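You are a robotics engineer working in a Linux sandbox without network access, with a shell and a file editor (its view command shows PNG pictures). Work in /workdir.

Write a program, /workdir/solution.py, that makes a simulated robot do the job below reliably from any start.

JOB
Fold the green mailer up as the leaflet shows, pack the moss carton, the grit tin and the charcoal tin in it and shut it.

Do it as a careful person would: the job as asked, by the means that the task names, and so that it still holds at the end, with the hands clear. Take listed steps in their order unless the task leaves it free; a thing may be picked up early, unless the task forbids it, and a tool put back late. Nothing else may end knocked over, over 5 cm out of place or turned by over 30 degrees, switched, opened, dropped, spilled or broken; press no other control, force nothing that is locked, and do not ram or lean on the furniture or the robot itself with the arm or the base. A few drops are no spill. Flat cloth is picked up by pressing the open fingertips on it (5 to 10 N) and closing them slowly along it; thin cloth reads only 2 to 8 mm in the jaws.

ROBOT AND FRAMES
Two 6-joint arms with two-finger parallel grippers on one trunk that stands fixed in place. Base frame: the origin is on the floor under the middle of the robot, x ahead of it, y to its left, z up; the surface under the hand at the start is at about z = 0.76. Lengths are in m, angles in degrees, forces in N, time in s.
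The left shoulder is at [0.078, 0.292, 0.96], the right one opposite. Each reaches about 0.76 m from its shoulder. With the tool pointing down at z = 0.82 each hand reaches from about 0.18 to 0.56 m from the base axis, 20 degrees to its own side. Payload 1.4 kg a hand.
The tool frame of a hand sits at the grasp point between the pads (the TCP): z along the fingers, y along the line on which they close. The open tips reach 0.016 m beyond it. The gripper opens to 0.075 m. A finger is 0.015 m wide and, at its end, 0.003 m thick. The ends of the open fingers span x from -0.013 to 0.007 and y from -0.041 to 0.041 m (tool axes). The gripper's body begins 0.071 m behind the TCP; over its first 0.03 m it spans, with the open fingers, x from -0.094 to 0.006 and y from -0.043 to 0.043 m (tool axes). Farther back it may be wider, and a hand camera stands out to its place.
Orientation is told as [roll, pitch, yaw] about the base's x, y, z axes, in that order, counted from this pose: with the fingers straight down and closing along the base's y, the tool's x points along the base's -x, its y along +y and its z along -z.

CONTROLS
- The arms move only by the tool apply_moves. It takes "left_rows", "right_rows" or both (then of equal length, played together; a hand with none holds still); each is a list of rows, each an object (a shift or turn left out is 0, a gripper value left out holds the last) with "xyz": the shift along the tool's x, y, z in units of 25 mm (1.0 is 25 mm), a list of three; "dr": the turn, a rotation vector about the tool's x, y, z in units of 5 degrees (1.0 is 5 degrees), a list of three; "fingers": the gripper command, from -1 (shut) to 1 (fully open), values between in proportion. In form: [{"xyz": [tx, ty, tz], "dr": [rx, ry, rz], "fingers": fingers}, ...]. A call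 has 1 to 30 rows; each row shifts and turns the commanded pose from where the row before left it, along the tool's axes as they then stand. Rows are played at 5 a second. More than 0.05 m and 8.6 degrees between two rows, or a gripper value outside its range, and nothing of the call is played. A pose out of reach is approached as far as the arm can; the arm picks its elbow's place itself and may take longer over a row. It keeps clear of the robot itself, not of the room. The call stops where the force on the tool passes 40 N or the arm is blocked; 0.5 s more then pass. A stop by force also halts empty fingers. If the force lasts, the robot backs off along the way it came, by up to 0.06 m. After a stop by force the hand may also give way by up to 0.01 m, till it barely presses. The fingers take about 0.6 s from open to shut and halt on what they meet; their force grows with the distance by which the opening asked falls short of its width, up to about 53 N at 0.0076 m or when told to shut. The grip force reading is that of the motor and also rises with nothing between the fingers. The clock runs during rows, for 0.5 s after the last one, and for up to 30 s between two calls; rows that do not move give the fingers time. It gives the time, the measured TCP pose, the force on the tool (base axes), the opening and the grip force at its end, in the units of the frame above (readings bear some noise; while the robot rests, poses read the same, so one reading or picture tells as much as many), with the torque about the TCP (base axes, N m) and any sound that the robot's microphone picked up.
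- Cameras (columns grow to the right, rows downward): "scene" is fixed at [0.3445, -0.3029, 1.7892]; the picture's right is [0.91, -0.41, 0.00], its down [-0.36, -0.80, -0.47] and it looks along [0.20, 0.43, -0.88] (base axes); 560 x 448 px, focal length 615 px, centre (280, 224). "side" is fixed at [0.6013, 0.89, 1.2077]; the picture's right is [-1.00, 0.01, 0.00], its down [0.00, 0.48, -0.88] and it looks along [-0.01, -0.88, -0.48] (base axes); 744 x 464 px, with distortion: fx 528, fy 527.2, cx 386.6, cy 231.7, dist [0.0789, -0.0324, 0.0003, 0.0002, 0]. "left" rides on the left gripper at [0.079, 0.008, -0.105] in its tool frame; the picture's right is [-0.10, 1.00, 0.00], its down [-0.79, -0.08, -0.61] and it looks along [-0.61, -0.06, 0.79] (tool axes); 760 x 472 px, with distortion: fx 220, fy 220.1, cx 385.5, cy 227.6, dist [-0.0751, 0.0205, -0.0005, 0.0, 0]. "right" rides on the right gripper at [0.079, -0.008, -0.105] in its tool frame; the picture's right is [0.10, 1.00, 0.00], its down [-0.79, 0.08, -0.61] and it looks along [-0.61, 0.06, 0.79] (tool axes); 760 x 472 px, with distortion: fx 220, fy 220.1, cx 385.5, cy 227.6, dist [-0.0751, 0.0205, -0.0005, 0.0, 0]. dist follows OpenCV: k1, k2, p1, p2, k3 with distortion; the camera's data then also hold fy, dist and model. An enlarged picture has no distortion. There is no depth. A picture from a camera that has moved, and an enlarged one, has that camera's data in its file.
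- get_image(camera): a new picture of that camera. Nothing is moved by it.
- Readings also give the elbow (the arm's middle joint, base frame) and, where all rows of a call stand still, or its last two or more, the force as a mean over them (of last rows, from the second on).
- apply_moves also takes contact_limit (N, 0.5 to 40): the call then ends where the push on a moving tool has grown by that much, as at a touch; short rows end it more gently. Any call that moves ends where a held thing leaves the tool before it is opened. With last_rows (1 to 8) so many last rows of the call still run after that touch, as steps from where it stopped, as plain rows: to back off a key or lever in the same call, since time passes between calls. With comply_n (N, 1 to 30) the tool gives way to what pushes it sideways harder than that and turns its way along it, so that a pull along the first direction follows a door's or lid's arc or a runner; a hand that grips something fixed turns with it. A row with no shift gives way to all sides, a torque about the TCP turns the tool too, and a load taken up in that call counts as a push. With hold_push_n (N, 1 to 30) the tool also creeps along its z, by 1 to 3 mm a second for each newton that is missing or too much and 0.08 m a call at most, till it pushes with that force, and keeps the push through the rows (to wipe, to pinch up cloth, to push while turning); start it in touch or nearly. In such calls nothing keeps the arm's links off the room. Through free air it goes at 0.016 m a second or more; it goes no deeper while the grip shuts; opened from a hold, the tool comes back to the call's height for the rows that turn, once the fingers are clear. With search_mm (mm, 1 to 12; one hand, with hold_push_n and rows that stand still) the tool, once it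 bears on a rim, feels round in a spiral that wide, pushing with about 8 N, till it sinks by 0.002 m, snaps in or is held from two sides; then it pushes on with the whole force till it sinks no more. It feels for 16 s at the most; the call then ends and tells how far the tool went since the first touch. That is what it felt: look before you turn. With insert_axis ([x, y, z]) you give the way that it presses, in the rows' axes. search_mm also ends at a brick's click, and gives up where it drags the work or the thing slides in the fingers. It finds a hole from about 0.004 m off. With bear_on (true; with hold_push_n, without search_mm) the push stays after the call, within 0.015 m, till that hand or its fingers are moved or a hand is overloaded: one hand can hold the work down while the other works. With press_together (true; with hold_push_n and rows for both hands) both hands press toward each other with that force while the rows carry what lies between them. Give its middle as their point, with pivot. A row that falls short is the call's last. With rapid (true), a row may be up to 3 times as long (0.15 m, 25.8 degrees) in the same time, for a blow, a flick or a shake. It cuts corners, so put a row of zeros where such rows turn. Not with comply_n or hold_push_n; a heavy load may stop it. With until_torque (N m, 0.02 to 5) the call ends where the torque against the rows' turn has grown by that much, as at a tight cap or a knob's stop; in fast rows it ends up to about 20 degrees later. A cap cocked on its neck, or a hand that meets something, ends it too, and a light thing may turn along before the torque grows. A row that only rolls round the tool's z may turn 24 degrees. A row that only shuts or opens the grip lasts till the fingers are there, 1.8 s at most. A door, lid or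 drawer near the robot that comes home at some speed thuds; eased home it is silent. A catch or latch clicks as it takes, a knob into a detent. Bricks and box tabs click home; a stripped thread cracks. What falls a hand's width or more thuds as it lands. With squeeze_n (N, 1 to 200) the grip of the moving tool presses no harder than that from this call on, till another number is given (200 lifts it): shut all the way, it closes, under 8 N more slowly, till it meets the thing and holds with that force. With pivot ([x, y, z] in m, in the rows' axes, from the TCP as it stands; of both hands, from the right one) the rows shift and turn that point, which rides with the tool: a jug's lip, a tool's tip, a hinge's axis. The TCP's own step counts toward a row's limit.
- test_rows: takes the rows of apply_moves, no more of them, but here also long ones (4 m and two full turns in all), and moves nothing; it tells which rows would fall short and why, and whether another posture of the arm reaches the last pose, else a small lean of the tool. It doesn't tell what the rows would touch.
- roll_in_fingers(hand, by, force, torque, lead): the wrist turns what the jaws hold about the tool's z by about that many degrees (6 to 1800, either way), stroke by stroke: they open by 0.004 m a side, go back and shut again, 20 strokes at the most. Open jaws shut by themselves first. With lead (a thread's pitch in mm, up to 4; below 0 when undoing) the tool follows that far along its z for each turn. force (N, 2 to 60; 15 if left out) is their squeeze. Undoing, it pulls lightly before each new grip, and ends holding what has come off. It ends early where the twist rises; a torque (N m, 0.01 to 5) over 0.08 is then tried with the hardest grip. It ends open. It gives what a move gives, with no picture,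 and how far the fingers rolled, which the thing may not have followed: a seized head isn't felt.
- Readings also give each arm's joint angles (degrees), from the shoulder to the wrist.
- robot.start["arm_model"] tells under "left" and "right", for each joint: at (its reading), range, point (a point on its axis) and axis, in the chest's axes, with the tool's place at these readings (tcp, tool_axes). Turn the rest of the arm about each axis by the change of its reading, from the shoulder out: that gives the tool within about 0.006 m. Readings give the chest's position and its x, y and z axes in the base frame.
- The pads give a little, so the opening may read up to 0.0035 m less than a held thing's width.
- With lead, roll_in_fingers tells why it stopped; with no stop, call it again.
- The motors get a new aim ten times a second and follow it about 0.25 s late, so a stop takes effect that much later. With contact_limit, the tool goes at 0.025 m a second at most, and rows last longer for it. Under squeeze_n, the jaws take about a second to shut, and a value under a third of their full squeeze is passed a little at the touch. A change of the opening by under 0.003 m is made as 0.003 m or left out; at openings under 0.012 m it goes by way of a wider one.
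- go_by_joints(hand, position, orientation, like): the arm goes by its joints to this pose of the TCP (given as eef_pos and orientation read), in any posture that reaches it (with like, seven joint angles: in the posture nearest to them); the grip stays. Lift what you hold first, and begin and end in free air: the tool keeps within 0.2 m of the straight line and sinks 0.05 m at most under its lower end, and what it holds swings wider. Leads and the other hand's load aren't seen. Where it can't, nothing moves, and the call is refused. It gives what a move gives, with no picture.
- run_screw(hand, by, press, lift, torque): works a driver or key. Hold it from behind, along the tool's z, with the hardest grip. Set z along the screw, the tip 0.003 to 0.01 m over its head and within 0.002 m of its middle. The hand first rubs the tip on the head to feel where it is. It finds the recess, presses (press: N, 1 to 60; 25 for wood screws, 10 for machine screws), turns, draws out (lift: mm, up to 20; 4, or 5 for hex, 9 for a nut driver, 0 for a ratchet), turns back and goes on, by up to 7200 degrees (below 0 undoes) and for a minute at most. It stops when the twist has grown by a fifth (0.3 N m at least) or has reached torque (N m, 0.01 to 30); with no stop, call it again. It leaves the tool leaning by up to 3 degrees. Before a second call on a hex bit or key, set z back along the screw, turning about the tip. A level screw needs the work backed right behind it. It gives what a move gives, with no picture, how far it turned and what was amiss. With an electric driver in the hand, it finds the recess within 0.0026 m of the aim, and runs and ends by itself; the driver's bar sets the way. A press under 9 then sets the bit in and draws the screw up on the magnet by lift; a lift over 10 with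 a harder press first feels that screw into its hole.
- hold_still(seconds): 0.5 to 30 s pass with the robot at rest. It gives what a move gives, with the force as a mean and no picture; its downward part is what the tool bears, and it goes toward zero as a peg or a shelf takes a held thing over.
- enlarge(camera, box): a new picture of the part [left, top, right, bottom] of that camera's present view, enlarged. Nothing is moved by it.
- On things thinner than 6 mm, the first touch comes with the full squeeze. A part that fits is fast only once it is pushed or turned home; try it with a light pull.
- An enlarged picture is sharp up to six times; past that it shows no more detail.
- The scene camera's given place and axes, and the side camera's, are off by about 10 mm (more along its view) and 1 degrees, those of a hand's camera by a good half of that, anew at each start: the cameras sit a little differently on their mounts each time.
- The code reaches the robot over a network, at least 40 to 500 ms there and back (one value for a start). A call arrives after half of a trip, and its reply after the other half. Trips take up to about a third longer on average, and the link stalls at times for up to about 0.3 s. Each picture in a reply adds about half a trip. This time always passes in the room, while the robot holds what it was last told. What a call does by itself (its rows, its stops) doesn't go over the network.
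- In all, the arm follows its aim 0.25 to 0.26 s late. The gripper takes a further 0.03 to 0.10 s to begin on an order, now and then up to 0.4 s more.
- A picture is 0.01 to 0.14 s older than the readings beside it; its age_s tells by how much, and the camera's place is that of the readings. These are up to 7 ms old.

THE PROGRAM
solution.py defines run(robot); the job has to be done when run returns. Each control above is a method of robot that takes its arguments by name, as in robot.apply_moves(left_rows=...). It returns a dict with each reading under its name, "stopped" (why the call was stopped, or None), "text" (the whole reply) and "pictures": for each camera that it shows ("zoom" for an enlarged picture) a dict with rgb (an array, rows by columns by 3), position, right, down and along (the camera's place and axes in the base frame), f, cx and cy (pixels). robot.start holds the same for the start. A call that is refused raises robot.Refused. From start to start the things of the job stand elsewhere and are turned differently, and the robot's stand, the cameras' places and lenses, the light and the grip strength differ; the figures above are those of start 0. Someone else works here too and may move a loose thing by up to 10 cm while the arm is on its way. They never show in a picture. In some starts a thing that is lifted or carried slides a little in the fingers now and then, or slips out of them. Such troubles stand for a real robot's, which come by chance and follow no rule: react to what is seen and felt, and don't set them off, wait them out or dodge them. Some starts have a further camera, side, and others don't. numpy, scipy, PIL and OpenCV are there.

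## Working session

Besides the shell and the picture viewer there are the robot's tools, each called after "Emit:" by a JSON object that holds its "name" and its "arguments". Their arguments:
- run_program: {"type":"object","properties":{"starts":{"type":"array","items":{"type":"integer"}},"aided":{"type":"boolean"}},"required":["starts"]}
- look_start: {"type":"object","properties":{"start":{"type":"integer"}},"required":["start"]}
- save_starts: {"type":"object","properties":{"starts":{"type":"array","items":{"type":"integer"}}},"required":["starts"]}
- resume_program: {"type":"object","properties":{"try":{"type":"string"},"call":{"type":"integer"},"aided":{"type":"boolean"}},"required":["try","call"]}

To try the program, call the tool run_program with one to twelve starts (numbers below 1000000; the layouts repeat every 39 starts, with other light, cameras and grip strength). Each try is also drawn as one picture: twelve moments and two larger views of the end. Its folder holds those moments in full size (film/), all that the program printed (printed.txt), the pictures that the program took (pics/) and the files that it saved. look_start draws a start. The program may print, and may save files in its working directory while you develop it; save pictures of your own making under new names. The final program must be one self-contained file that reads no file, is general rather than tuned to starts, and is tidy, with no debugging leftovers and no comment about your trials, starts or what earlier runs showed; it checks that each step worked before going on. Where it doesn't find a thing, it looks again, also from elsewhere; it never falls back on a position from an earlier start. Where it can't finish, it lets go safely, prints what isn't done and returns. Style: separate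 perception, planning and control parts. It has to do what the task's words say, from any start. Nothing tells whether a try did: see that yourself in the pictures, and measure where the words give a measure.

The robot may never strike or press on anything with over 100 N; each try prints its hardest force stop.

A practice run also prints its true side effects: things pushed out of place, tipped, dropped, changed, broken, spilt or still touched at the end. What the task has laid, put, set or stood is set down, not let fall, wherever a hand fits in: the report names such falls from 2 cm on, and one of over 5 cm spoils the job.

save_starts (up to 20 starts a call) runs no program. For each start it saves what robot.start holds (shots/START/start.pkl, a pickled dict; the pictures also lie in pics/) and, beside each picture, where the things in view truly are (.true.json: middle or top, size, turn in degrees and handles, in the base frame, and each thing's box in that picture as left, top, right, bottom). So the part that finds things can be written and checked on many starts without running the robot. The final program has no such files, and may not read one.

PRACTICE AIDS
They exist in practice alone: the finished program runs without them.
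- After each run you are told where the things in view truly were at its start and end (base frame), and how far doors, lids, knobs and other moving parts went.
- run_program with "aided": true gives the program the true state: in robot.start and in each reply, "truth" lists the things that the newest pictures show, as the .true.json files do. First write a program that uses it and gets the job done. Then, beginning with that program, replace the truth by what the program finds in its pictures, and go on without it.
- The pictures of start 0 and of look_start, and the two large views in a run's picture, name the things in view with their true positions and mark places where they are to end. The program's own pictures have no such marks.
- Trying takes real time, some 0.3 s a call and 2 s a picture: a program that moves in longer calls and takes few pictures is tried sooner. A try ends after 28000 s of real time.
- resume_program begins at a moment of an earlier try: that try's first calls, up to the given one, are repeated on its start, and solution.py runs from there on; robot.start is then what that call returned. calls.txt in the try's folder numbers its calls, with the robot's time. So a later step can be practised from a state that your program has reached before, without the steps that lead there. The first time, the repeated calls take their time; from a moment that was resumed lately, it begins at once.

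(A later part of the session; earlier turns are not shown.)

```bash
cd /workdir; cat src/e_job.py
```

```text
# ======================================================================================
# The job
# ======================================================================================

Step = collections.namedtuple('Step', 'goal measure wanted needed action')


class Job(Worker):
    """The leaflet's steps, each with the measure that tells whether it has been done."""

    TRIES = 6

    def __init__(self, robot):
        super().__init__(robot)
        self.surveyed = self.goods_known = False
        self.station, self.variant, self.furthest = None, 0, 0

    def steps(self):
        do = functools.partial

        def fold(goal, name, wanted, needed, action):
            return Step(goal, lambda: self.mailer.angles[name], wanted, needed, action)

        def side(hand):
            return [fold(f'raise the {hand} side wall', f'{hand} outer', 25, 15, do(self.raise_side, hand)),
                    Step(f'lock the {hand} inner wall', lambda: hand in self.latched, 1, 1, do(self.roll_over, hand))]

        return [
            Step('find the mailer and the goods', lambda: self.surveyed, 1, 1, self.take_stock),
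            fold('raise the front wall', 'front', 62, 54, self.raise_front),
            Step('set the mailer where both hands reach it', self.at_station, 1, 1, self.set_out),
            fold('lift the lid', 'back', 15, 10, self.lift_back),
            fold('raise the back wall', 'back', 55, 43, self.swing_back),
            fold('stand the front wall upright', 'front', 81, 62, self.overbend),
            *(fold(f'turn the {name} in', name, 78, 45, do(self.turn_ear, name))
              for name in (f'{hand} {end} ear' for hand in SIDE for end in ('back', 'front'))),
            *side('right'), *side('left'),
            Step('find the goods', lambda: self.goods_known, 1, 1, self.check_goods),
            *(Step(f'pack the {name}', do(self.stowed, name), 2, 1, do(self.pack, name)) for name in GOODS),
            fold('bend the tuck flap', 'tuck', 40, 25, self.bend_tuck),
            *(fold(f'bend the {hand} wing', f'{hand} wing', 79, 68, do(self.curl_wing, hand)) for hand in ('right', 'left')),
            fold('shut the lid', 'lid', 87, 84, self.shut)]

    def work(self):
        """Always do the first step that is not done; one that is nearly done is tried twice at most."""
        steps, tries = self.steps(), collections.Counter()
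        while True:
            due = [index for index, step in enumerate(steps) if step.measure() < (
                step.wanted if index >= self.furthest and tries[index] < 2 else step.needed)]
            if not due:
                return
            index, self.furthest = due[0], max(self.furthest, due[0])
            if tries[index] >= self.TRIES:
                raise Trouble(f'could not {steps[index].goal}')
            tries[index] += self.attempt(steps[index])

    def attempt(self, step):
        """Do a step, and tidy up if it goes wrong. Returns for how much of a try that counts."""
        try:
            step.action()
            return 1
        except Trouble as trouble:
            print(f'While trying to {step.goal}: {trouble}.')
            if isinstance(trouble, NoWay) and self.station is not None:
                self.station, self.variant = None, self.variant + 1
            self.goods_known &= len(self.room.contents) == len(GOODS) and 'pack' not in step.goal
            with contextlib.suppress(Trouble):
                self.recover() if self.surveyed else self.withdraw()
            return 0.4 if isinstance(trouble, Moved) else 1

    def undone(self):
        return [step.goal for step in self.steps() if step.measure() < step.needed]

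    # The blank

    def take_stock(self):
        if not self.hands.cameras:
            self.survey()
        self.look()
        self.find_goods()
        self.surveyed = True

    def lay_out(self):
        """Slide the blank to where a finger gets at its front edge."""
        shift = self.room.prying_place(self.mailer)
        goal = self.mailer.pose[:3, 3] + shift
        for _ in range(3):
            if norm(shift) < 0.012:
                break
            self.perform(first_of(lambda hand: self.options(hand, [drag_ways(self.mailer, shift)], ANY_POSTURE), SIDE)[0])
            shift = goal - self.mailer.pose[:3, 3]
        self.release()

    def floor_holds(self, hand, later, spots, force):
        variants = [press_ways(self.mailer, (u, SIDE[hand] * v), force, later) for u, v in spots]
        return self.options(hand, variants, ANY_POSTURE, alone=True)

    def edge_options(self, hand, build, pitches, alone=False):
        return self.finger_options(hand, lambda finger: [build(self.mailer, SIDE[hand] * v, finger) for v in (28, 50)],
                                   pitches, around(0, 20, 5), alone)

    def lever(self, hands):
        """Bend the flat front wall up so far that a finger gets under it."""
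        stroke = first_of(lambda peak, hand: self.edge_options(
            hand, functools.partial(lever_ways, peak=peak), either(2.5)), (32, 27), hands)[0]
        self.approach(stroke)
        self.hands.follow(stroke.part(0, 4))
        self.hands.grip(stroke.hand, 0, 7, squeeze_n=12)
        if self.hands.width(stroke.hand) < 0.055:
            raise Trouble('the finger has slid over the edge of the front wall')
        self.hands.follow(stroke.part(4, 10), rest=4, squeeze_n=8)
        self.hands.follow(stroke.part(10), squeeze_n=200)
        self.mailer = stroke.ways[-1].mailer
        self.look('front')

    def wedge_team(self, force, hand):
        works = self.edge_options(hand, wedge_ways, around(22, 3, 3), alone=True)
        spots = itertools.product((12, 24), (0, 20, 45))
        return self.planner.team(self.floor_holds(OTHER[hand], [self.mailer.folded({'front': 135})], spots, force), works)

    def raise_front(self):
        self.release()
        if self.mailer.angles['front'] < 15:
            self.lay_out()
        hands = ['left', 'right'][::1 if yaw_of(self.mailer.pose) < 25 else -1]
        for _ in range(2):
            if self.mailer.angles['front'] < 5:
                self.lever(hands)
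        if self.mailer.angles['front'] < 4:
            raise Trouble('the front wall has sprung back flat')
        self.release()
        hold, work = first_of(self.wedge_team, (22, 17, 13, 10), hands)
        self.press_on('floor', hold)
        self.look()
        self.perform(work.moved(self.mailer.pose @ inverse(work.ways[0].mailer.pose)), 'front')

    def wall_grips(self, hand, angles=(), moves=(), spots=(30, 55), slant=25):
        """Strokes that grip the front wall, turn it to angles, and make moves with the mailer."""
        variants = [front_grip_ways(self.mailer, SIDE[hand] * v, angles) for v in spots]
        return self.options(hand, [carrying(ways, moves) for ways in variants],
                            postures(self.mailer.pose, either(0), around(-SIDE[hand] * slant, 30, 5), either(-90, 90)))

    def at_station(self):
        return self.station is not None and (self.hold is not None or self.mailer.distance(self.station) < 0.06)

    def set_out(self):
        """Take the mailer by its front wall and slide it to a good place."""
        self.release()
        station = self.room.work_place(self.mailer, 0 if self.latched else 12, self.variant)
        for _ in range(2):
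            if self.mailer.distance(station) > 0.015:
                moves = slide(self.mailer.pose, station)
                self.grip('carry', first_of(lambda hand: self.wall_grips(hand, moves=moves), ('right', 'left'))[0], len(moves))
                self.let_go()
                self.look()
        self.station = station

    # Back wall, front wall and ears

    def lid_postures(self):
        return postures(self.mailer.pose, around(15, 30), around(-54, 12, 4), around(0, 30))

    def lift_back(self):
        """Tip the blank so that the left hand gets astride the lid, then lift the lid against a held floor."""
        self.release()
        flat, roll = self.mailer.level, rolled(self.mailer, 'left', 11, 130)
        slip = [lid_way(flat, 0, out=out).but(mailer=flat.moved(roll @ flat.pose)) for out in (42, -4)]
        works = self.options('left', [slip + lift_ways(flat)], self.lid_postures(), alone=True)
        spots = ((20, 20), (20, 45), (-10, 20), (20, 65), (-10, 65), (-25, 65))
        press, work = self.planner.team(self.floor_holds('right', [flat.folded({'back': 84})], spots, 15), works)
        self.grip('front', self.planner.team(self.wall_grips('right', moves=[roll]), [work.part(0, 2)])[0])
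        self.approach(work)
        self.tilt(roll)
        self.hands.follow(work.part(0, 2))
        self.tilt()
        self.let_go()
        self.mailer = flat
        self.go('right', press.poses[0], 0)
        self.hands.follow(press.part(1, 4))
        self.hold = Hold('floor', press, press.ways[3])
        self.look()
        self.worked.update(['back', 'lid'])
        self.hands.run(work.along(*lift_ways(flat.moved(self.mailer.pose))))
        self.mailer = self.mailer.folded({'back': 30})
        self.look('back')

    def side_holds(self):
        """Strokes that press the right side wall on the table, clear of the front and back walls as they swing."""
        later = [self.mailer.folded({name: angle}) for name, angle in (
            ('back', 100), ('back', 135), ('front', 110), ('front', 140), ('front', 165))]
        variants = [press_ways(self.mailer, (u, -v), 16, later, 0.06) for u in (-15, 5) for v in (150, 180)]
        return self.options('right', variants, postures(
            self.mailer.pose, around(10, 30, 15), around(30, 20), around(0, 90, 30)), alone=True)

    def hold_side(self):
        if not self.holds('side', 'right'):
            if self.hold is not None:
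                self.let_go() if self.holds('floor', 'right') else self.release()
            self.press_on('side', self.side_holds()[0])
            self.look()

    def swing_back(self):
        self.hold_side()
        work = first_of(lambda peak: self.options('left', [swing_ways(self.mailer, peak)], self.lid_postures()), (134, 128, 122))[0]
        self.perform(work, 'back')

    def overbend(self):
        self.hold_side()
        variants = [fold_ways(self.mailer, 'front', (-110, v), 162, sag=0.012, dwell=12) for v in (25, -25)]
        self.perform(self.options('left', variants, ANY_POSTURE)[0], 'front', 'left front ear', 'right front ear')

    def hold_upright(self, hand):
        """Grip the front wall, hold it upright and press the mailer on the table by it."""
        if not self.holds('upright', hand):
            self.release()
            moves = [rolled(self.mailer, 'right', 13, 110)] if hand == 'left' else []
            self.grip('upright', self.wall_grips(hand, (90,), moves, (45, 30), 32)[0], 1)
            self.bear_down()
            self.look()

    def turn_ear(self, name):
        hand = name.split()[0]
        self.hold_upright(OTHER[hand])
        choices = postures(self.mailer.pose, around(18, 30, 6), around(-SIDE[hand] * 32, 18, 6), around(SIDE[hand] * 65, 48, 12))
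        work = first_of(lambda peak: self.options(hand, [ear_ways(self.mailer, name, peak)], choices), (158, 150, 142))[0]
        self.perform(work, name, *['back'] * ('back' in name))

    # Side walls

    def hold_right_wall(self):
        """Grip the finished right wall, and slide the mailer by it to where the left hand has room."""
        if not self.holds('wall', 'right'):
            self.release()
            station = self.room.work_place(self.mailer, 0, self.variant)
            moves = slide(self.mailer.pose, station)
            moves.append(moves[-1] @ rolled(self.mailer, 'left', 13, 95))
            variants = [side_grip_ways(self.mailer, 'right', u) for u in (0, -10, 10, 20)]
            grips = self.options('right', [carrying(ways, moves) for ways in variants],
                                 postures(self.mailer.pose, around(45, 15, 5), either(0), either(0)))
            self.grip('wall', grips[0], len(moves) - 1)
            self.station = station
            self.look()

    def raise_side(self, hand):
        """Tip the mailer so that a hand gets under its side, and swing the outer wall up."""
        if hand == 'right':
            self.hold_upright('left')
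            self.turn_front(84)
        else:
            self.hold_right_wall()
        roll = rolled(self.mailer, hand, 13, 110 if hand == 'right' else 95)
        lifted = self.mailer.moved(roll @ self.mailer.pose)
        work = self.options(hand, [heave_ways(self.mailer, lifted, hand, u) for u in (0, -10, 10)], postures(
            self.mailer.pose, around(10, 30), around(-SIDE[hand] * 50, 10, 5), around(0, 30, 15)))[0]
        self.approach(work)
        self.tilt(roll)
        self.hands.follow(work.part(0, 2))
        self.tilt()
        self.bear_down()
        self.worked.update(side_parts(hand))
        self.hands.follow(work.part(2))
        self.mailer = self.mailer.folded({f'{hand} outer': 40})
        if hand == 'right':
            self.turn_front(90)
            self.bear_down()
        self.look(f'{hand} outer', f'{hand} top')

    def hold_back_ear(self):
        """Stand the back wall upright by its left ear, so that the right inner wall passes the ears."""
        choices = postures(self.mailer.pose, around(40, 15, 5), either(0), either(0))
        self.grip('ear', self.options('left', [ear_grip_ways(self.mailer, 'left')], choices)[0], 2)
        self.bear_down(8)

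    def roll_over(self, hand):
        if hand == 'left':
            self.hold_right_wall()
            self.bear_down()
        elif self.mailer.angles['right top'] + self.mailer.angles['right inner'] < 90:
            self.hold_upright('left')
        else:
            self.release()
            self.hold_back_ear()
            self.look()
        ears = {f'{hand} {end} ear': 90 for end in ('front', 'back')}
        work = self.options(hand, [roll_over_ways(self.mailer.folded(ears), hand)],
                            postures(self.mailer.pose, either(44), either(0), either(0)))[0]
        self.approach(work)
        self.hands.follow(work.part(0, 8))
        self.mailer = self.mailer.folded(ears | {f'{hand} outer': 88, f'{hand} top': 65, f'{hand} inner': 35})
        if self.holds('upright', 'left'):
            self.let_go()
            self.look()
            self.hold_back_ear()
        self.look()
        work = work.along(*roll_over_ways(self.mailer, hand))
        self.hands.follow(work.part(8, -1))
        clicks = self.latch(work.part(-1))
        self.hands.follow(work.along(above(work.ways[-1], 0.07, opening=0.03, speed=0.08)))
        if clicks:
            self.latched.add(hand)
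            self.mailer = self.mailer.folded(dict.fromkeys(side_parts(hand), 90) | {'front': 89, 'back': 90})
            self.release()
        else:
            raise Trouble('the tabs have not clicked into their slots')

    def latch(self, pinch):
        """Pinch a rolled wall and press on it with the palm till both tabs click. Returns the clicks heard."""
        hands, hand, way, before = self.hands, pinch.hand, pinch.ways[0], self.hands.clicks
        hands.follow(pinch, rest=4)
        if hands.width(hand) > 0.0115:
            deep = above(way, -0.007, swing=turn(self.mailer.along(Y), 14))
            hands.follow(pinch.along(way.but(opening=0.04), deep.but(opening=0.04), deep), rest=4)
        low = way.but(place=carry(pinch.poses[0], PALM) + 0.001 * Z, point=PALM, speed=0.06)
        loose = low.but(opening=0.0125)
        for squeeze, force in ((6, 20), (4, 23), (9, 24), (6, 24)):
            if not 0.007 < hands.width(hand) < 0.0115:
                break
            hands.follow(pinch.along(low.but(push=-6 * Z, speed=0.04), low.but(push=-force * Z)), rest=4, squeeze_n=squeeze)
            if hands.clicks < before + 2:
                hands.follow(pinch.along(loose.but(push=-force * Z), loose.but(push=-25 * Z)), rest=4)
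            hands.follow(pinch.along(loose.but(speed=0.12)), rest=0, squeeze_n=200)
            if hands.clicks >= before + 2:
                break
            hands.follow(pinch.along(low), rest=4)
        hands.follow(pinch.along(low.but(opening=0.016), way.but(opening=0.03)))
        return hands.clicks - before

    # Packing

    def check_goods(self):
        self.release()
        self.find_goods()
        self.goods_known = True

    def stowed(self, name):
        """2 if a good is in its berth, 1 if it is elsewhere in the mailer, else 0."""
        return 1 + in_berth(name, self.room.contents[name]) if name in self.room.contents else 0

    def grasps(self, hand, variants):
        """The best stroke for each tilt of the tool against a good."""
        other = self.hands.balls(OTHER[hand])
        strokes = ranked([stroke for ways in variants for stroke in self.planner.strokes(hand, ways, GRASPS, other)])
        return {stroke.rotation.tobytes(): stroke for stroke in strokes[::-1]}

    def picks(self, hand, name, pose, build=pick_ways):
        return self.grasps(hand, [build(self.mailer, name, pose @ frame(turn(Z, spin)))
                                  for spin in range(0, 360, 20 if name in ROUND else 180)])

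    def plan_packing(self, hand, name):
        """Strokes that pick a good up and stow it, or else set it down where it can be picked up so."""
        headings = -SIDE[hand] * np.arange(25, 56, 5) if name in ROUND else [0]
        stows = self.grasps(hand, [stow_ways(self.mailer, name, heading) for heading in headings])
        picks = first_of(lambda roll: self.picks(hand, name, self.room.poses(self.mailer)[name],
                                                 functools.partial(pick_ways, roll=roll)), (0, 7, -7, 14, -14))
        with contextlib.suppress(NoWay):
            return *matching(picks, stows), True
        for spot in itertools.islice(self.room.free_spots(name, self.mailer), 40):
            with contextlib.suppress(NoWay):
                matching(self.picks(hand, name, spot), stows)
                return *matching(picks, self.picks(hand, name, spot, set_down_ways)), False
        raise NoWay(f'the {name} is out of reach')

    def pack(self, name):
        self.release()
        pick, put, stowing = first_of(lambda hand: self.plan_packing(hand, name), ('right', 'left'))
        pick = self.pick_up(name, pick)
        try:
            self.hands.follow(pick.part(2).but(opening=0))
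            self.put_down(name, put, stowing)
        except Trouble:
            if self.hands.laden and self.hands.width(pick.hand) > 0.03:
                self.put_down(name, pick.along(*put_ways(*[pick.ways[1].but(opening=GOODS[name][1])] * 2, 0.05)), False)
            raise
        finally:
            self.hands.laden = False
        self.check_goods()

    def pick_up(self, name, pick):
        """Look at a good from just above it and grip it. Returns the stroke as it was corrected."""
        hand, planned = pick.hand, self.room.poses(self.mailer)[name]
        self.go(hand, pick.poses[0], pick.ways[0].opening, rest=2)
        pose, sureness = locate_good([self.hands.view(hand)], name, planned, self.room, self.mailer)
        shift = (pose - planned)[:3, 3]
        if sureness < 0.15 or norm(shift) > 0.016 or abs(wrap(yaw_of(pose) - yaw_of(planned), 180)) > 15:
            raise Moved(f'the {name} has been moved')
        pick = pick.moved(frame(place=shift))
        self.hands.follow(pick.part(0, 2))
        self.hands.grip(hand, 0, 7, squeeze_n=20)
        if abs(self.hands.width(hand) - GOODS[name][1]) > 0.008:
            raise Trouble(f'the fingers have missed the {name}')
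        self.hands.laden = True
        self.room.note(name, None, self.mailer)
        return pick

    def put_down(self, name, put, stowing):
        hand = put.hand
        for _ in range(3):
            self.go(hand, put.poses[0], 0, load=0.03)
            planned = self.mailer.pose
            if stowing:
                self.look()
                put = put.moved(self.mailer.pose @ inverse(planned))
            if self.mailer.distance(planned) < 0.009:
                break
        if self.hands.width(hand) < 0.03:
            raise Trouble(f'the {name} has slipped out of the fingers')
        self.hands.follow(put.part(0, 3).but(opening=0))
        self.hands.follow(put.part(3, 5).but(opening=0))
        self.hands.laden = False
        self.hands.grip(hand, put.ways[5].opening, 3, squeeze_n=200)
        self.room.note(name, frame(put.ways[4].swing, put.ways[4].place - GRASP_HEIGHT), self.mailer)
        self.hands.follow(put.part(6))

    # Closing

    def hold_rim(self, hand, works):
        """Press the mailer down by its front wall, clear of the other hand's work; returns the best stroke for that."""
        if self.holds('rim', hand):
            with contextlib.suppress(NoWay):
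                return works()[0]
        self.release()
        grips = self.wall_grips(hand, spots=(20, 10, 30, 42), slant=35)
        self.grip('rim', self.planner.team(grips, works(alone=True))[0])
        self.bear_down()
        self.look()
        return works()[0]

    def tuck_options(self, alone=False):
        variants = [twist_ways(self.mailer, v, give, peak)
                    for give, peak in ((18, 110), (22, 108), (22, 102)) for v in (-40, -10)]
        choices = postures(self.mailer.pose, either(0), around(30, 30, 5), either(-90, 90))
        return self.options('right', variants, choices, alone)

    def wing_options(self, hand, alone=False):
        return self.finger_options(hand, lambda finger: [curl_ways(self.mailer, hand, finger, 160)],
                                   around(0, 10), around(-SIDE[hand] * 68, 16, 4), alone)

    def bend_tuck(self):
        work = self.hold_rim('left', self.tuck_options)
        self.approach(work)
        self.hands.follow(work.part(0, 2))
        self.hands.grip('right', 0)
        if self.hands.width('right') < 0.0008:
            raise Trouble('the fingers have missed the tuck flap')
        self.worked.update(['tuck', 'lid'])
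        self.hands.follow(work.part(2, 9), rest=6)
        self.hands.follow(work.part(9, 11))
        self.hands.grip('right', work.ways[-1].opening, 3)
        self.hands.follow(work.part(12))
        self.mailer = work.ways[-1].mailer
        self.look('lid', 'tuck')

    def curl_wing(self, hand):
        work = self.hold_rim(OTHER[hand], functools.partial(self.wing_options, hand))
        self.approach(work)
        self.worked.add(f'{hand} wing')
        self.hands.follow(work.part(0, 6))
        self.hands.follow(work.part(6, 10), rest=8)
        self.hands.follow(work.part(10))
        self.mailer = work.ways[-1].mailer
        self.look(f'{hand} wing')

    def shut(self):
        self.release()
        work = first_of(lambda hand: self.finger_options(
            hand, lambda finger: [shut_ways(self.mailer, finger, SIDE[hand] * v) for v in (10, 35)],
            either(0), around(-SIDE[hand] * 20, 20, 5)), ('right', 'left'))[0]
        self.approach(work)
        for index in range(len(work.ways)):
            self.hands.follow(work.part(index, index + 1), rest=1 if index < len(work.ways) - 3 else 3)
        self.mailer = work.ways[-1].mailer
        self.withdraw()
        self.look('lid', 'tuck')


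def run(robot):
    job = Job(robot)
    try:
        job.work()
    except Trouble as trouble:
        print(f'Giving up: {trouble}. Not done: {"; ".join(job.undone())}.')
    with contextlib.suppress(Trouble):
        job.release()
```

```bash
cd /workdir; cat src/d_work.py src/d_ctl.py
```

```text
PARK = {'left': frame(Arm.DOWN, [0.30, 0.37, 1.02]), 'right': frame(Arm.DOWN, [0.30, -0.35, 1.02])}
LOOKOUTS = [(0.30, 0.35, 1.02), (0.40, 0.17, 1.02), (0.36, 0.47, 1.02), (0.30, 0.08, 1.04)]  # x, y to its own side, z
CREASE_RANGES = {'front': (0, 110), 'back': (0, 100), 'lid': (-10, 92), 'tuck': (0, 110)} | {
    f'{hand} {part}': span for hand in SIDE for part, span in (
        ('front ear', (-50, 110)), ('back ear', (-20, 110)), ('outer', (0, 90)), ('top', (0, 100)),
        ('inner', (0, 100)), ('wing', (0, 110)))}

Hold = collections.namedtuple('Hold', 'kind stroke way')


class Worker:
    """Keeps track of how things stand, and takes the hands to their work and away from it."""

    def __init__(self, robot):
        self.hands = Hands(robot)
        self.arms = self.hands.arms
        start = {name: View(picture) for name, picture in robot.start['pictures'].items()}
        self.seats = {hand: inverse(self.hands.read_pose(hand)) @ start[hand].pose for hand in SIDE}
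        self.scene, self.views = start['scene'], []
        self.planner = Planner(self.arms, Room(*find_table(self.scene)))
        self.mailer = Mailer(on_table(5, 0, 0))
        self.hold = None
        self.worked, self.latched = set(), set()

    @property
    def room(self):
        return self.planner.room

    # Looking

    def survey(self):
        """Find the blank, and measure the arms and cameras against it."""
        for hand in SIDE:
            self.park(hand)
        blank = self.find_blank()
        sightings, mounts = [], {}
        for hand in SIDE:
            views = []
            for pose in self.planner.survey_poses(hand, blank, self.seats[hand], self.hands.balls(OTHER[hand])):
                self.go(hand, pose, WIDE, rest=2)
                views.append(self.hands.view(hand))
                camera, information, fit = camera_from_blank(views[-1], blank, [0.02] * 3 + [3] * 3)
                if fit > 0.5:
                    sightings.append((hand, self.hands.read_pose(hand), camera, information))
            mounts[hand] = mount_from_fingers(views[:3], self.seats[hand])
            self.park(hand)
            before, self.scene = self.scene, self.hands.view('scene')
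            if blank_shift(before, self.scene, blank) > 0.003:
                raise Moved('the blank has been moved')
            if sum(sighting[0] == hand for sighting in sightings) < 4:
                raise Trouble(f'the {hand} camera does not see the blank')
        self.mailer = calibrate(self.arms, sightings, mounts, self.seats, blank)
        self.scene.pose = self.hands.cameras['scene'] = camera_from_blank(
            self.scene, self.mailer, [0.015] * 3 + [1.5] * 3, (14, 8, 5, 3, 2))[0]
        self.planner.room = Room(*find_table(self.scene))

    def find_blank(self):
        for _ in self.lookouts(SIDE):
            self.scene = self.hands.view('scene')
            blank, share = find_blank([self.scene])
            if share > 0.5:
                return blank
        raise Trouble('the flat mailer is not to be seen')

    def lookouts(self, hands):
        """Take hands to one place after another, from which they see and at which they hide other things."""
        for index, place in enumerate(LOOKOUTS):
            for hand in hands:
                if index == 0:
                    self.park(hand)
                elif index < 3 or hand == 'right':
                    self.go(hand, frame(Arm.DOWN, np.multiply(place, [1, SIDE[hand], 1])), rest=2)
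            yield

    def close_up(self, place, half=110):
        """An enlarged picture from the scene camera."""
        reach, size = np.array([half, 0.8 * half]), np.array(self.scene.rgb.shape[1::-1])
        middle = np.clip(self.scene.pixels(place), reach, size - reach).round()
        return self.hands.view('scene', np.r_[middle - reach, middle + reach].astype(int).tolist())

    def spreads(self, guess):
        """By how much each crease that is still free may be off its angle in a guessed state."""
        fixed = [name for hand in self.latched for name in side_parts(hand)] + ['floor'] * (guess.angles['floor'] == 0)
        spreads = {name: 4 if name in ('floor', 'back', 'lid') else 6 if name in self.worked else 2.5
                   for name in PANELS if name not in fixed}
        return spreads | ({'front': 2, 'back': 2} if self.latched else {})

    def guesses(self, expected, changed):
        """The expected state, and others that it may be mistaken for: tipped back on the lid, or bent higher up."""
        level = expected.level
        tips = (12, 24) if self.hold is None and 'back' in self.worked and level.angles['back'] < 40 else ()
        tops = [name for name in changed if name.endswith('top') and level.angles[name] < 25]
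        return [level, *(level.folded({'floor': tip, 'back': tip}) for tip in tips),
                *(level.folded({name: 55}) for name in tops)]

    def look(self, *changed):
        """Fit the mailer's state to new pictures; the named creases may be at any angle."""
        self.worked.update(changed)

        def fit(guess, names):
            spreads = self.spreads(guess)
            return sight_mailer(self.views, guess, spreads, {
                name: span for name, span in CREASE_RANGES.items() if name in names and spreads.get(name, 0) > 2})

        def sight(expected, names):
            return max((fit(guess, names) for guess in self.guesses(expected, names)), key=lambda result: result.score)

        self.views = [self.close_up(self.mailer.at(40, 0, 60)), *map(self.hands.view, SIDE)]
        sighting = sight(self.mailer, changed)
        if sighting.agreement < 0.55:
            moved = self.mailer if self.hold else relocated(self.hands.view('scene'), self.mailer, 2, 60)
            self.views[0] = self.close_up(moved.at(40, 0, 60))
            sighting = max(sighting, sight(moved, self.worked), key=lambda result: result.agreement)
        if sighting.agreement < 0.35:
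            raise Trouble('the mailer is not seen as it should be')
        self.mailer = sighting.mailer
        return sighting.agreement

    def find_goods(self):
        """Find the goods and their tray; goods that are known to be in the mailer may stay unseen."""
        room, views, found = self.room, [], {}
        for _ in self.lookouts(['right']):
            views += [self.hands.view('scene'), self.hands.view('right'), *self.views[:2]]
            for name, rough in find_goods(views, room, self.mailer).items():
                pose, sureness = locate_good(views, name, rough, room, self.mailer)
                if sureness > 0.3:
                    found[name] = pose
            unseen = [name for name in GOODS if name not in found and name not in room.contents]
            tray = find_tray(found)
            if not unseen and (tray is not None or room.tray is not None):
                break
        for name, pose in found.items():
            room.note(name, pose, self.mailer)
        room.tray = room.tray if tray is None else tray
        if unseen:
            raise Trouble(f'the {unseen[0]} is not to be seen')

    # Choosing

    def options(self, hand, variants, choices, alone=False):
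        """The strokes for variants of waypoints, best first; unless alone, clear of the other arm as it stands."""
        other = None if alone else self.hands.balls(OTHER[hand])
        strokes = [stroke for rank, ways in enumerate(variants)
                   for stroke in self.planner.strokes(hand, ways, (choices[0], choices[1] + 0.5 * rank), other)]
        return ranked(strokes)

    def finger_options(self, hand, build, pitches, rolls, alone=False):
        """The strokes that one finger leads, with the fingers one behind the other and either in front."""
        other = None if alone else self.hands.balls(OTHER[hand])
        return ranked([stroke for finger in (-1, 1) for ways in build(finger) for stroke in self.planner.strokes(
            hand, ways, postures(self.mailer.pose, pitches, rolls, either(90 * finger)), other)])

    # Moving

    def go(self, hand, pose, opening=None, rest=1, load=0.):
        """Take a hand to a pose through free air."""
        opening = self.hands.opening[hand] if opening is None else opening
        start, goal = self.hands.joints(hand), self.arms[hand].joints_at(pose)
        other = self.hands.balls(OTHER[hand])
        if not sphere_gaps(*self.arms[hand].balls(goal, opening), *other) > Planner.APART / 2:
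            raise NoWay(f'the {hand} hand cannot get there')
        for width in (opening, self.hands.opening[hand]):
            path = self.planner.path(hand, start, goal, width, self.mailer, other, load)
            if path is not None:
                return self.hands.travel(hand, path, width, rest)
        raise NoWay(f'the {hand} hand finds no free way')

    def parked(self, hand):
        return norm(self.hands.tip(hand) - carry(PARK[hand], TIP)) < 0.045

    def park(self, hand):
        if not self.parked(hand):
            self.go(hand, PARK[hand], rest=2)
        if hand in self.hands.adrift or self.hands.astray(hand):
            self.hands.anchor(hand, PARK[hand][:3, 3])

    def approach(self, stroke):
        """Go to the start of a stroke, and make sure that a loose mailer is still where it was."""
        self.go(stroke.hand, stroke.poses[0], stroke.ways[0].opening)
        if self.hold is None:
            planned = self.mailer
            self.look()
            if self.mailer.distance(planned.pose) > 0.009:
                raise Moved('the mailer has been moved')
            self.mailer = planned

    def perform(self, stroke, *changed):
        self.approach(stroke)
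        self.worked.update(changed)
        self.hands.run(stroke)
        self.mailer = stroke.ways[-1].mailer
        self.look(*changed)

    # Holding

    def holds(self, kind, hand):
        return self.hold is not None and (self.hold.kind, self.hold.stroke.hand) == (kind, hand)

    def press_on(self, kind, stroke):
        self.approach(stroke)
        self.hands.follow(stroke.part(1, 4))
        self.hold = Hold(kind, stroke, stroke.ways[3])
        self.mailer = self.mailer.level

    def grip(self, kind, stroke, moves=0):
        """Take hold of a wall, and make the stroke's first moves with it."""
        self.approach(stroke)
        self.hands.follow(stroke.part(0, 2))
        self.hands.grip(stroke.hand, 0)
        if not 0.0008 < self.hands.width(stroke.hand) < 0.0135:
            raise Trouble(f'the {stroke.hand} hand has not got hold of the wall')
        self.hands.run(stroke.part(2, 3 + moves))
        self.hold = Hold(kind, stroke, stroke.ways[2 + moves])
        self.mailer = self.hold.way.mailer

    def tilt(self, move=np.eye(4)):
        """Move the gripped mailer away from where it stands, or back there."""
        self.hands.follow(self.hold.stroke.along(carried(self.hold.way, move).but(speed=0.04)))

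    def bear_down(self, force=12):
        self.hands.follow(self.hold.stroke.along(self.hold.way.but(push=-force * Z, speed=0.04)))

    def turn_front(self, angle):
        """Turn the front wall in the hand that grips it."""
        way = self.hold.way
        move = hinge(way.mailer.at(-56.5, 0, 1.5), way.mailer.along(Y), angle - way.mailer.angles['front'])
        self.hold = self.hold._replace(way=carried(way, move).but(mailer=way.mailer.folded({'front': angle})))
        self.mailer = self.mailer.folded({'front': angle})
        self.tilt()

    def let_go(self):
        """Take the load off, open the fingers, and leave the way the hand came."""
        _, stroke, way = self.hold
        first, second = stroke.ways[:2]
        loose = Way(way.place, way.mailer, first.opening, facing=way.facing, swing=way.swing)
        if self.hands.push[stroke.hand].any():
            self.hands.follow(stroke.along(loose.but(opening=way.opening, speed=0.05)), rest=1)
        if loose.opening != way.opening:
            self.hands.grip(stroke.hand, loose.opening, 3)
        self.hold = None
        back = way.swing @ first.swing.T @ (first.place - second.place)
        self.hands.follow(stroke.along(loose.but(place=way.place + back, facing=0 * Z)), rest=0)

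    def release(self):
        """Take both hands away from the mailer, the one that holds it last, and look at it."""
        if self.hold is not None:
            self.park(OTHER[self.hold.stroke.hand])
            self.let_go()
        if not all(map(self.parked, SIDE)):
            self.withdraw()
            self.look()

    def withdraw(self):
        """Park both hands; a hand that finds no way first draws back a little."""
        for attempt, hand in itertools.product(range(5), SIDE):
            try:
                self.park(hand)
            except Trouble:
                if attempt:
                    pose = self.hands.pose(hand)
                    self.hands.ease(hand, frame(place=0.04 * unit(Z - pose[:3, 2])) @ pose)

    def recover(self):
        """After a mishap: let go of everything, take both hands away, and see how things stand."""
        self.hold = None
        for hand in SIDE:
            self.hands.slacken(hand)
        with contextlib.suppress(Trouble):
            self.look(*self.worked)
        self.withdraw()
        for _ in self.lookouts(SIDE):
            with contextlib.suppress(Trouble):
                self.look(*self.worked)
                return self.withdraw()
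        raise Trouble('the mailer is not to be seen')


# ======================================================================================
# Control
# ======================================================================================

class Bump(Trouble):
    """A move was stopped before its end."""


class Hands:
    """Moves the two hands through true poses with given pushes, and takes the pictures."""

    def __init__(self, robot):
        self.robot, self.reading = robot, robot.start
        self.arms = {hand: Arm(hand) for hand in SIDE}
        self.aim = {hand: self.read_pose(hand) for hand in SIDE}
        self.opening = {hand: self.reading[f'{hand}_opening'] for hand in SIDE}
        self.push = {hand: np.zeros(3) for hand in SIDE}
        self.adrift = set(SIDE)  # the hands whose commanded pose is only roughly known
        self.cameras = {}
        self.clicks = 0
        self.laden = False

    def read_pose(self, hand):
        roll, pitch, yaw = self.reading[f'{hand}_orientation']
        return frame(turn(Z, yaw) @ turn(Y, pitch) @ turn(X, roll) @ Arm.DOWN,
                     self.reading[f'{hand}_eef_pos'])

    def joints(self, hand):
        return self.arms[hand].true_joints(self.read_pose(hand), -self.push[hand])

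    def pose(self, hand):
        return self.arms[hand].true_pose(self.read_pose(hand), -self.push[hand])

    def tip(self, hand, point=TIP):
        return carry(self.pose(hand), point)

    def force(self, hand, point=TIP):
        arm = self.arms[hand]
        return arm.exerted(arm.solve(self.aim[hand]), arm.solve(self.read_pose(hand)), point)

    def astray(self, hand):
        """Whether a free hand rests further from its aim than friction explains."""
        step = difference(self.aim[hand], self.read_pose(hand))
        return norm(step[:3]) > 0.006 or norm(step[3:]) > 1.5

    def width(self, hand):
        return self.reading[f'{hand}_opening']

    def balls(self, hand):
        return self.arms[hand].balls(self.joints(hand), self.width(hand))

    def view(self, camera, box=None):
        """A new picture, with the camera's pose as far as it has been measured."""
        if box is None:
            picture = self.robot.get_image(camera=camera)['pictures'][camera]
        else:
            picture = self.robot.enlarge(camera=camera, box=box)['pictures']['zoom']
        view = View(picture)
        if camera in self.cameras:
            view.pose = self.cameras[camera]
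        elif camera in SIDE and self.arms[camera].mount is not None:
            view.pose = self.pose(camera) @ self.arms[camera].mount
            view.doubt = np.r_[[0.002] * 3, [0.5] * 3]
        view.blockers = tuple(np.concatenate(part) for part in zip(*map(self.balls, SIDE)))
        return view

    def send(self, **arguments):
        """Make one call of rows; returns why it was stopped, if it was."""
        try:
            self.reading = self.robot.apply_moves(**arguments)
        except self.robot.Refused as refusal:
            return f'refused: {refusal}'
        self.clicks += (self.reading.get('heard') or '').count('click')
        return self.reading['stopped'] or ''

    def play(self, steps, rest=2, **options):
        """Play each hand's list of (motors' aim, opening), one row for each, and let them rest."""
        rows = {}
        for hand, aims in steps.items():
            rows[hand] = []
            for aim, opening in aims:
                pose = self.arms[hand].forward(aim)
                step = difference(self.aim[hand], pose)
                rows[hand].append({'xyz': (step[:3] / 0.025).tolist(), 'dr': (step[3:] / 5).tolist(),
                                   'fingers': float(np.clip(2 * opening / WIDE - 1, -1, 1))})
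                self.aim[hand], self.opening[hand] = pose, opening
        count = max(map(len, rows.values())) + rest
        for first in range(0, count, 30):
            reason = self.send(**options, **{f'{hand}_rows': (part + [{}] * count)[first:min(first + 30, count)]
                                             for hand, part in rows.items()})
            if reason or 'approached as far as' in self.reading['text']:
                meant = {hand: [(self.arms[hand].solve(self.aim[hand]), self.opening[hand])] for hand in SIDE}
                for hand in SIDE if reason else rows:
                    self.aim[hand] = self.read_pose(hand)
                    self.adrift.add(hand)
                if 'left the tool' in reason and not self.laden:
                    row = re.search(r'row (\d+)', reason)
                    done = first + (max(int(row.group(1)), 1) if row else 30)
                    return self.resume(meant | steps, done, rest, **options)
                for hand in SIDE if reason else rows:
                    self.push[hand] = np.zeros(3)
                raise Bump(reason or 'a pose was out of reach')

    def anchor(self, hand, place):
        """Make a commanded pose certain again: go by the joints to a place close by, pointing down."""
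        with contextlib.suppress(self.robot.Refused):
            self.reading = self.robot.go_by_joints(hand=hand, position=place.tolist(), orientation=[0, 0, 0],
                                                   like=list(self.reading[f'{hand}_joint angles']))
            if not self.reading['stopped']:
                self.aim[hand] = frame(Arm.DOWN, place)
                self.adrift.discard(hand)

    def resume(self, steps, done, rest, **options):
        """Go on with steps that were cut short because card slid in the fingers."""
        left = {}
        for hand, aims in steps.items():
            (aim, opening), *later = aims[min(done, len(aims)) - 1:]
            start = self.arms[hand].solve(self.aim[hand])
            count = int(3 * self.rows_between(hand, start, aim)) + 1
            left[hand] = [(joints, opening) for joints in np.linspace(start, aim, count + 1)[1:]] + later
        self.play(left, rest, **options)

    def rows_between(self, hand, start, end):
        step = difference(*self.arms[hand].forward(np.array([start, end])))
        return max(norm(step[:3]) / 0.036, norm(step[3:]) / 7.5)

    def travel(self, hand, path, opening, rest=1):
        """Follow closely spaced joint angles through free air."""
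        arm = self.arms[hand]
        aims = np.vstack([arm.solve(self.aim[hand]), arm.motor_aim(arm.base @ arm.forward(path[1:]))])
        times = np.cumsum([0] + [self.rows_between(hand, a, b) + 1e-6 for a, b in zip(aims, aims[1:])])
        count = int(times[-1] + 3)
        speeds = np.minimum(1, 0.35 * np.minimum(np.arange(count) + 1, count - np.arange(count)))
        ticks = np.cumsum(speeds) / speeds.sum() * times[-1]
        self.push[hand] = np.zeros(3)
        self.play({hand: [(np.array([np.interp(t, times, column) for column in aims.T]), opening)
                          for t in ticks]}, rest)

    def follow(self, *strokes, rest=2, **options):
        """Run strokes of one hand or of both, waypoint by waypoint and in step."""
        steps = {stroke.hand: [] for stroke in strokes}
        last = {hand: (self.arms[hand].solve(self.aim[hand]), self.opening[hand]) for hand in steps}
        for index in range(len(strokes[0].ways)):
            goals, count = {}, 1
            for stroke in strokes:
                hand, way, arm = stroke.hand, stroke.ways[index], self.arms[stroke.hand]
                aim = arm.motor_aim(stroke.poses[index], way.push, way.point)
                if np.isnan(aim).any():
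                    raise NoWay('a pose is out of reach')
                goals[hand], self.push[hand] = (aim, way.opening), way.push
                travel = norm(carry(arm.forward(aim) - arm.forward(last[hand][0]), TIP))
                count = max(count, self.rows_between(hand, last[hand][0], aim), 5 * travel / way.speed - 0.2)
            for hand, goal in goals.items():
                steps[hand] += zip(*(np.linspace(a, b, int(np.ceil(count)) + 1)[1:]
                                     for a, b in zip(last[hand], goal)))
            last = goals
        self.play(steps, rest, **options)

    def reaches(self, stroke):
        arm = self.arms[stroke.hand]
        return all(arm.leeway(arm.motor_aim(pose, way.push, way.point)) > 1 for pose, way in zip(stroke.poses, stroke.ways))

    def run(self, stroke):
        """Follow a stroke; at waypoints that are checked, make up for what the tip falls short."""
        done, shift = 0, np.zeros(3)
        for index, way in enumerate(stroke.ways):
            for _ in range(way.checks):
                parts = [stroke.part(min(done, index), index + 1).moved(frame(place=share * shift)) for share in (1, 0.5, 0)]
                self.follow(next(filter(self.reaches, parts), parts[-1]))
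                done = index + 1
                short = carry(stroke.poses[index], way.point) - self.tip(stroke.hand, way.point)
                if norm(short) < 0.003 or norm(self.force(stroke.hand, way.point) - way.push) > 7:
                    break
                shift = limited(shift + limited(short, 0.012), 0.028)
            if way.dwell:
                self.reading = self.robot.hold_still(seconds=way.dwell)
            if way.checks > 1:
                shift = np.zeros(3)
        if done < len(stroke.ways):
            self.follow(stroke.part(done))

    def grip(self, hand, opening, rest=4, **options):
        self.play({hand: [(self.arms[hand].solve(self.aim[hand]), opening)]}, rest, **options)

    def ease(self, hand, pose):
        """Move slowly to a nearby pose with no push, or as far toward it as things allow."""
        with contextlib.suppress(Trouble):
            way = Way(carry(pose, TIP), None, self.opening[hand], speed=0.05)
            self.follow(Stroke(hand, [way], pose[:3, :3]), rest=1)

    def slacken(self, hand):
        """Take all load off a hand where it is, and loosen its grip."""
        if self.push[hand].any() or norm(self.force(hand)) > 6:
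            self.ease(hand, self.pose(hand))
        width = self.width(hand)
        with contextlib.suppress(Trouble):
            self.grip(hand, min(width + 0.014, WIDE) if width > self.opening[hand] + 0.0008 else width, 2, squeeze_n=200)
```

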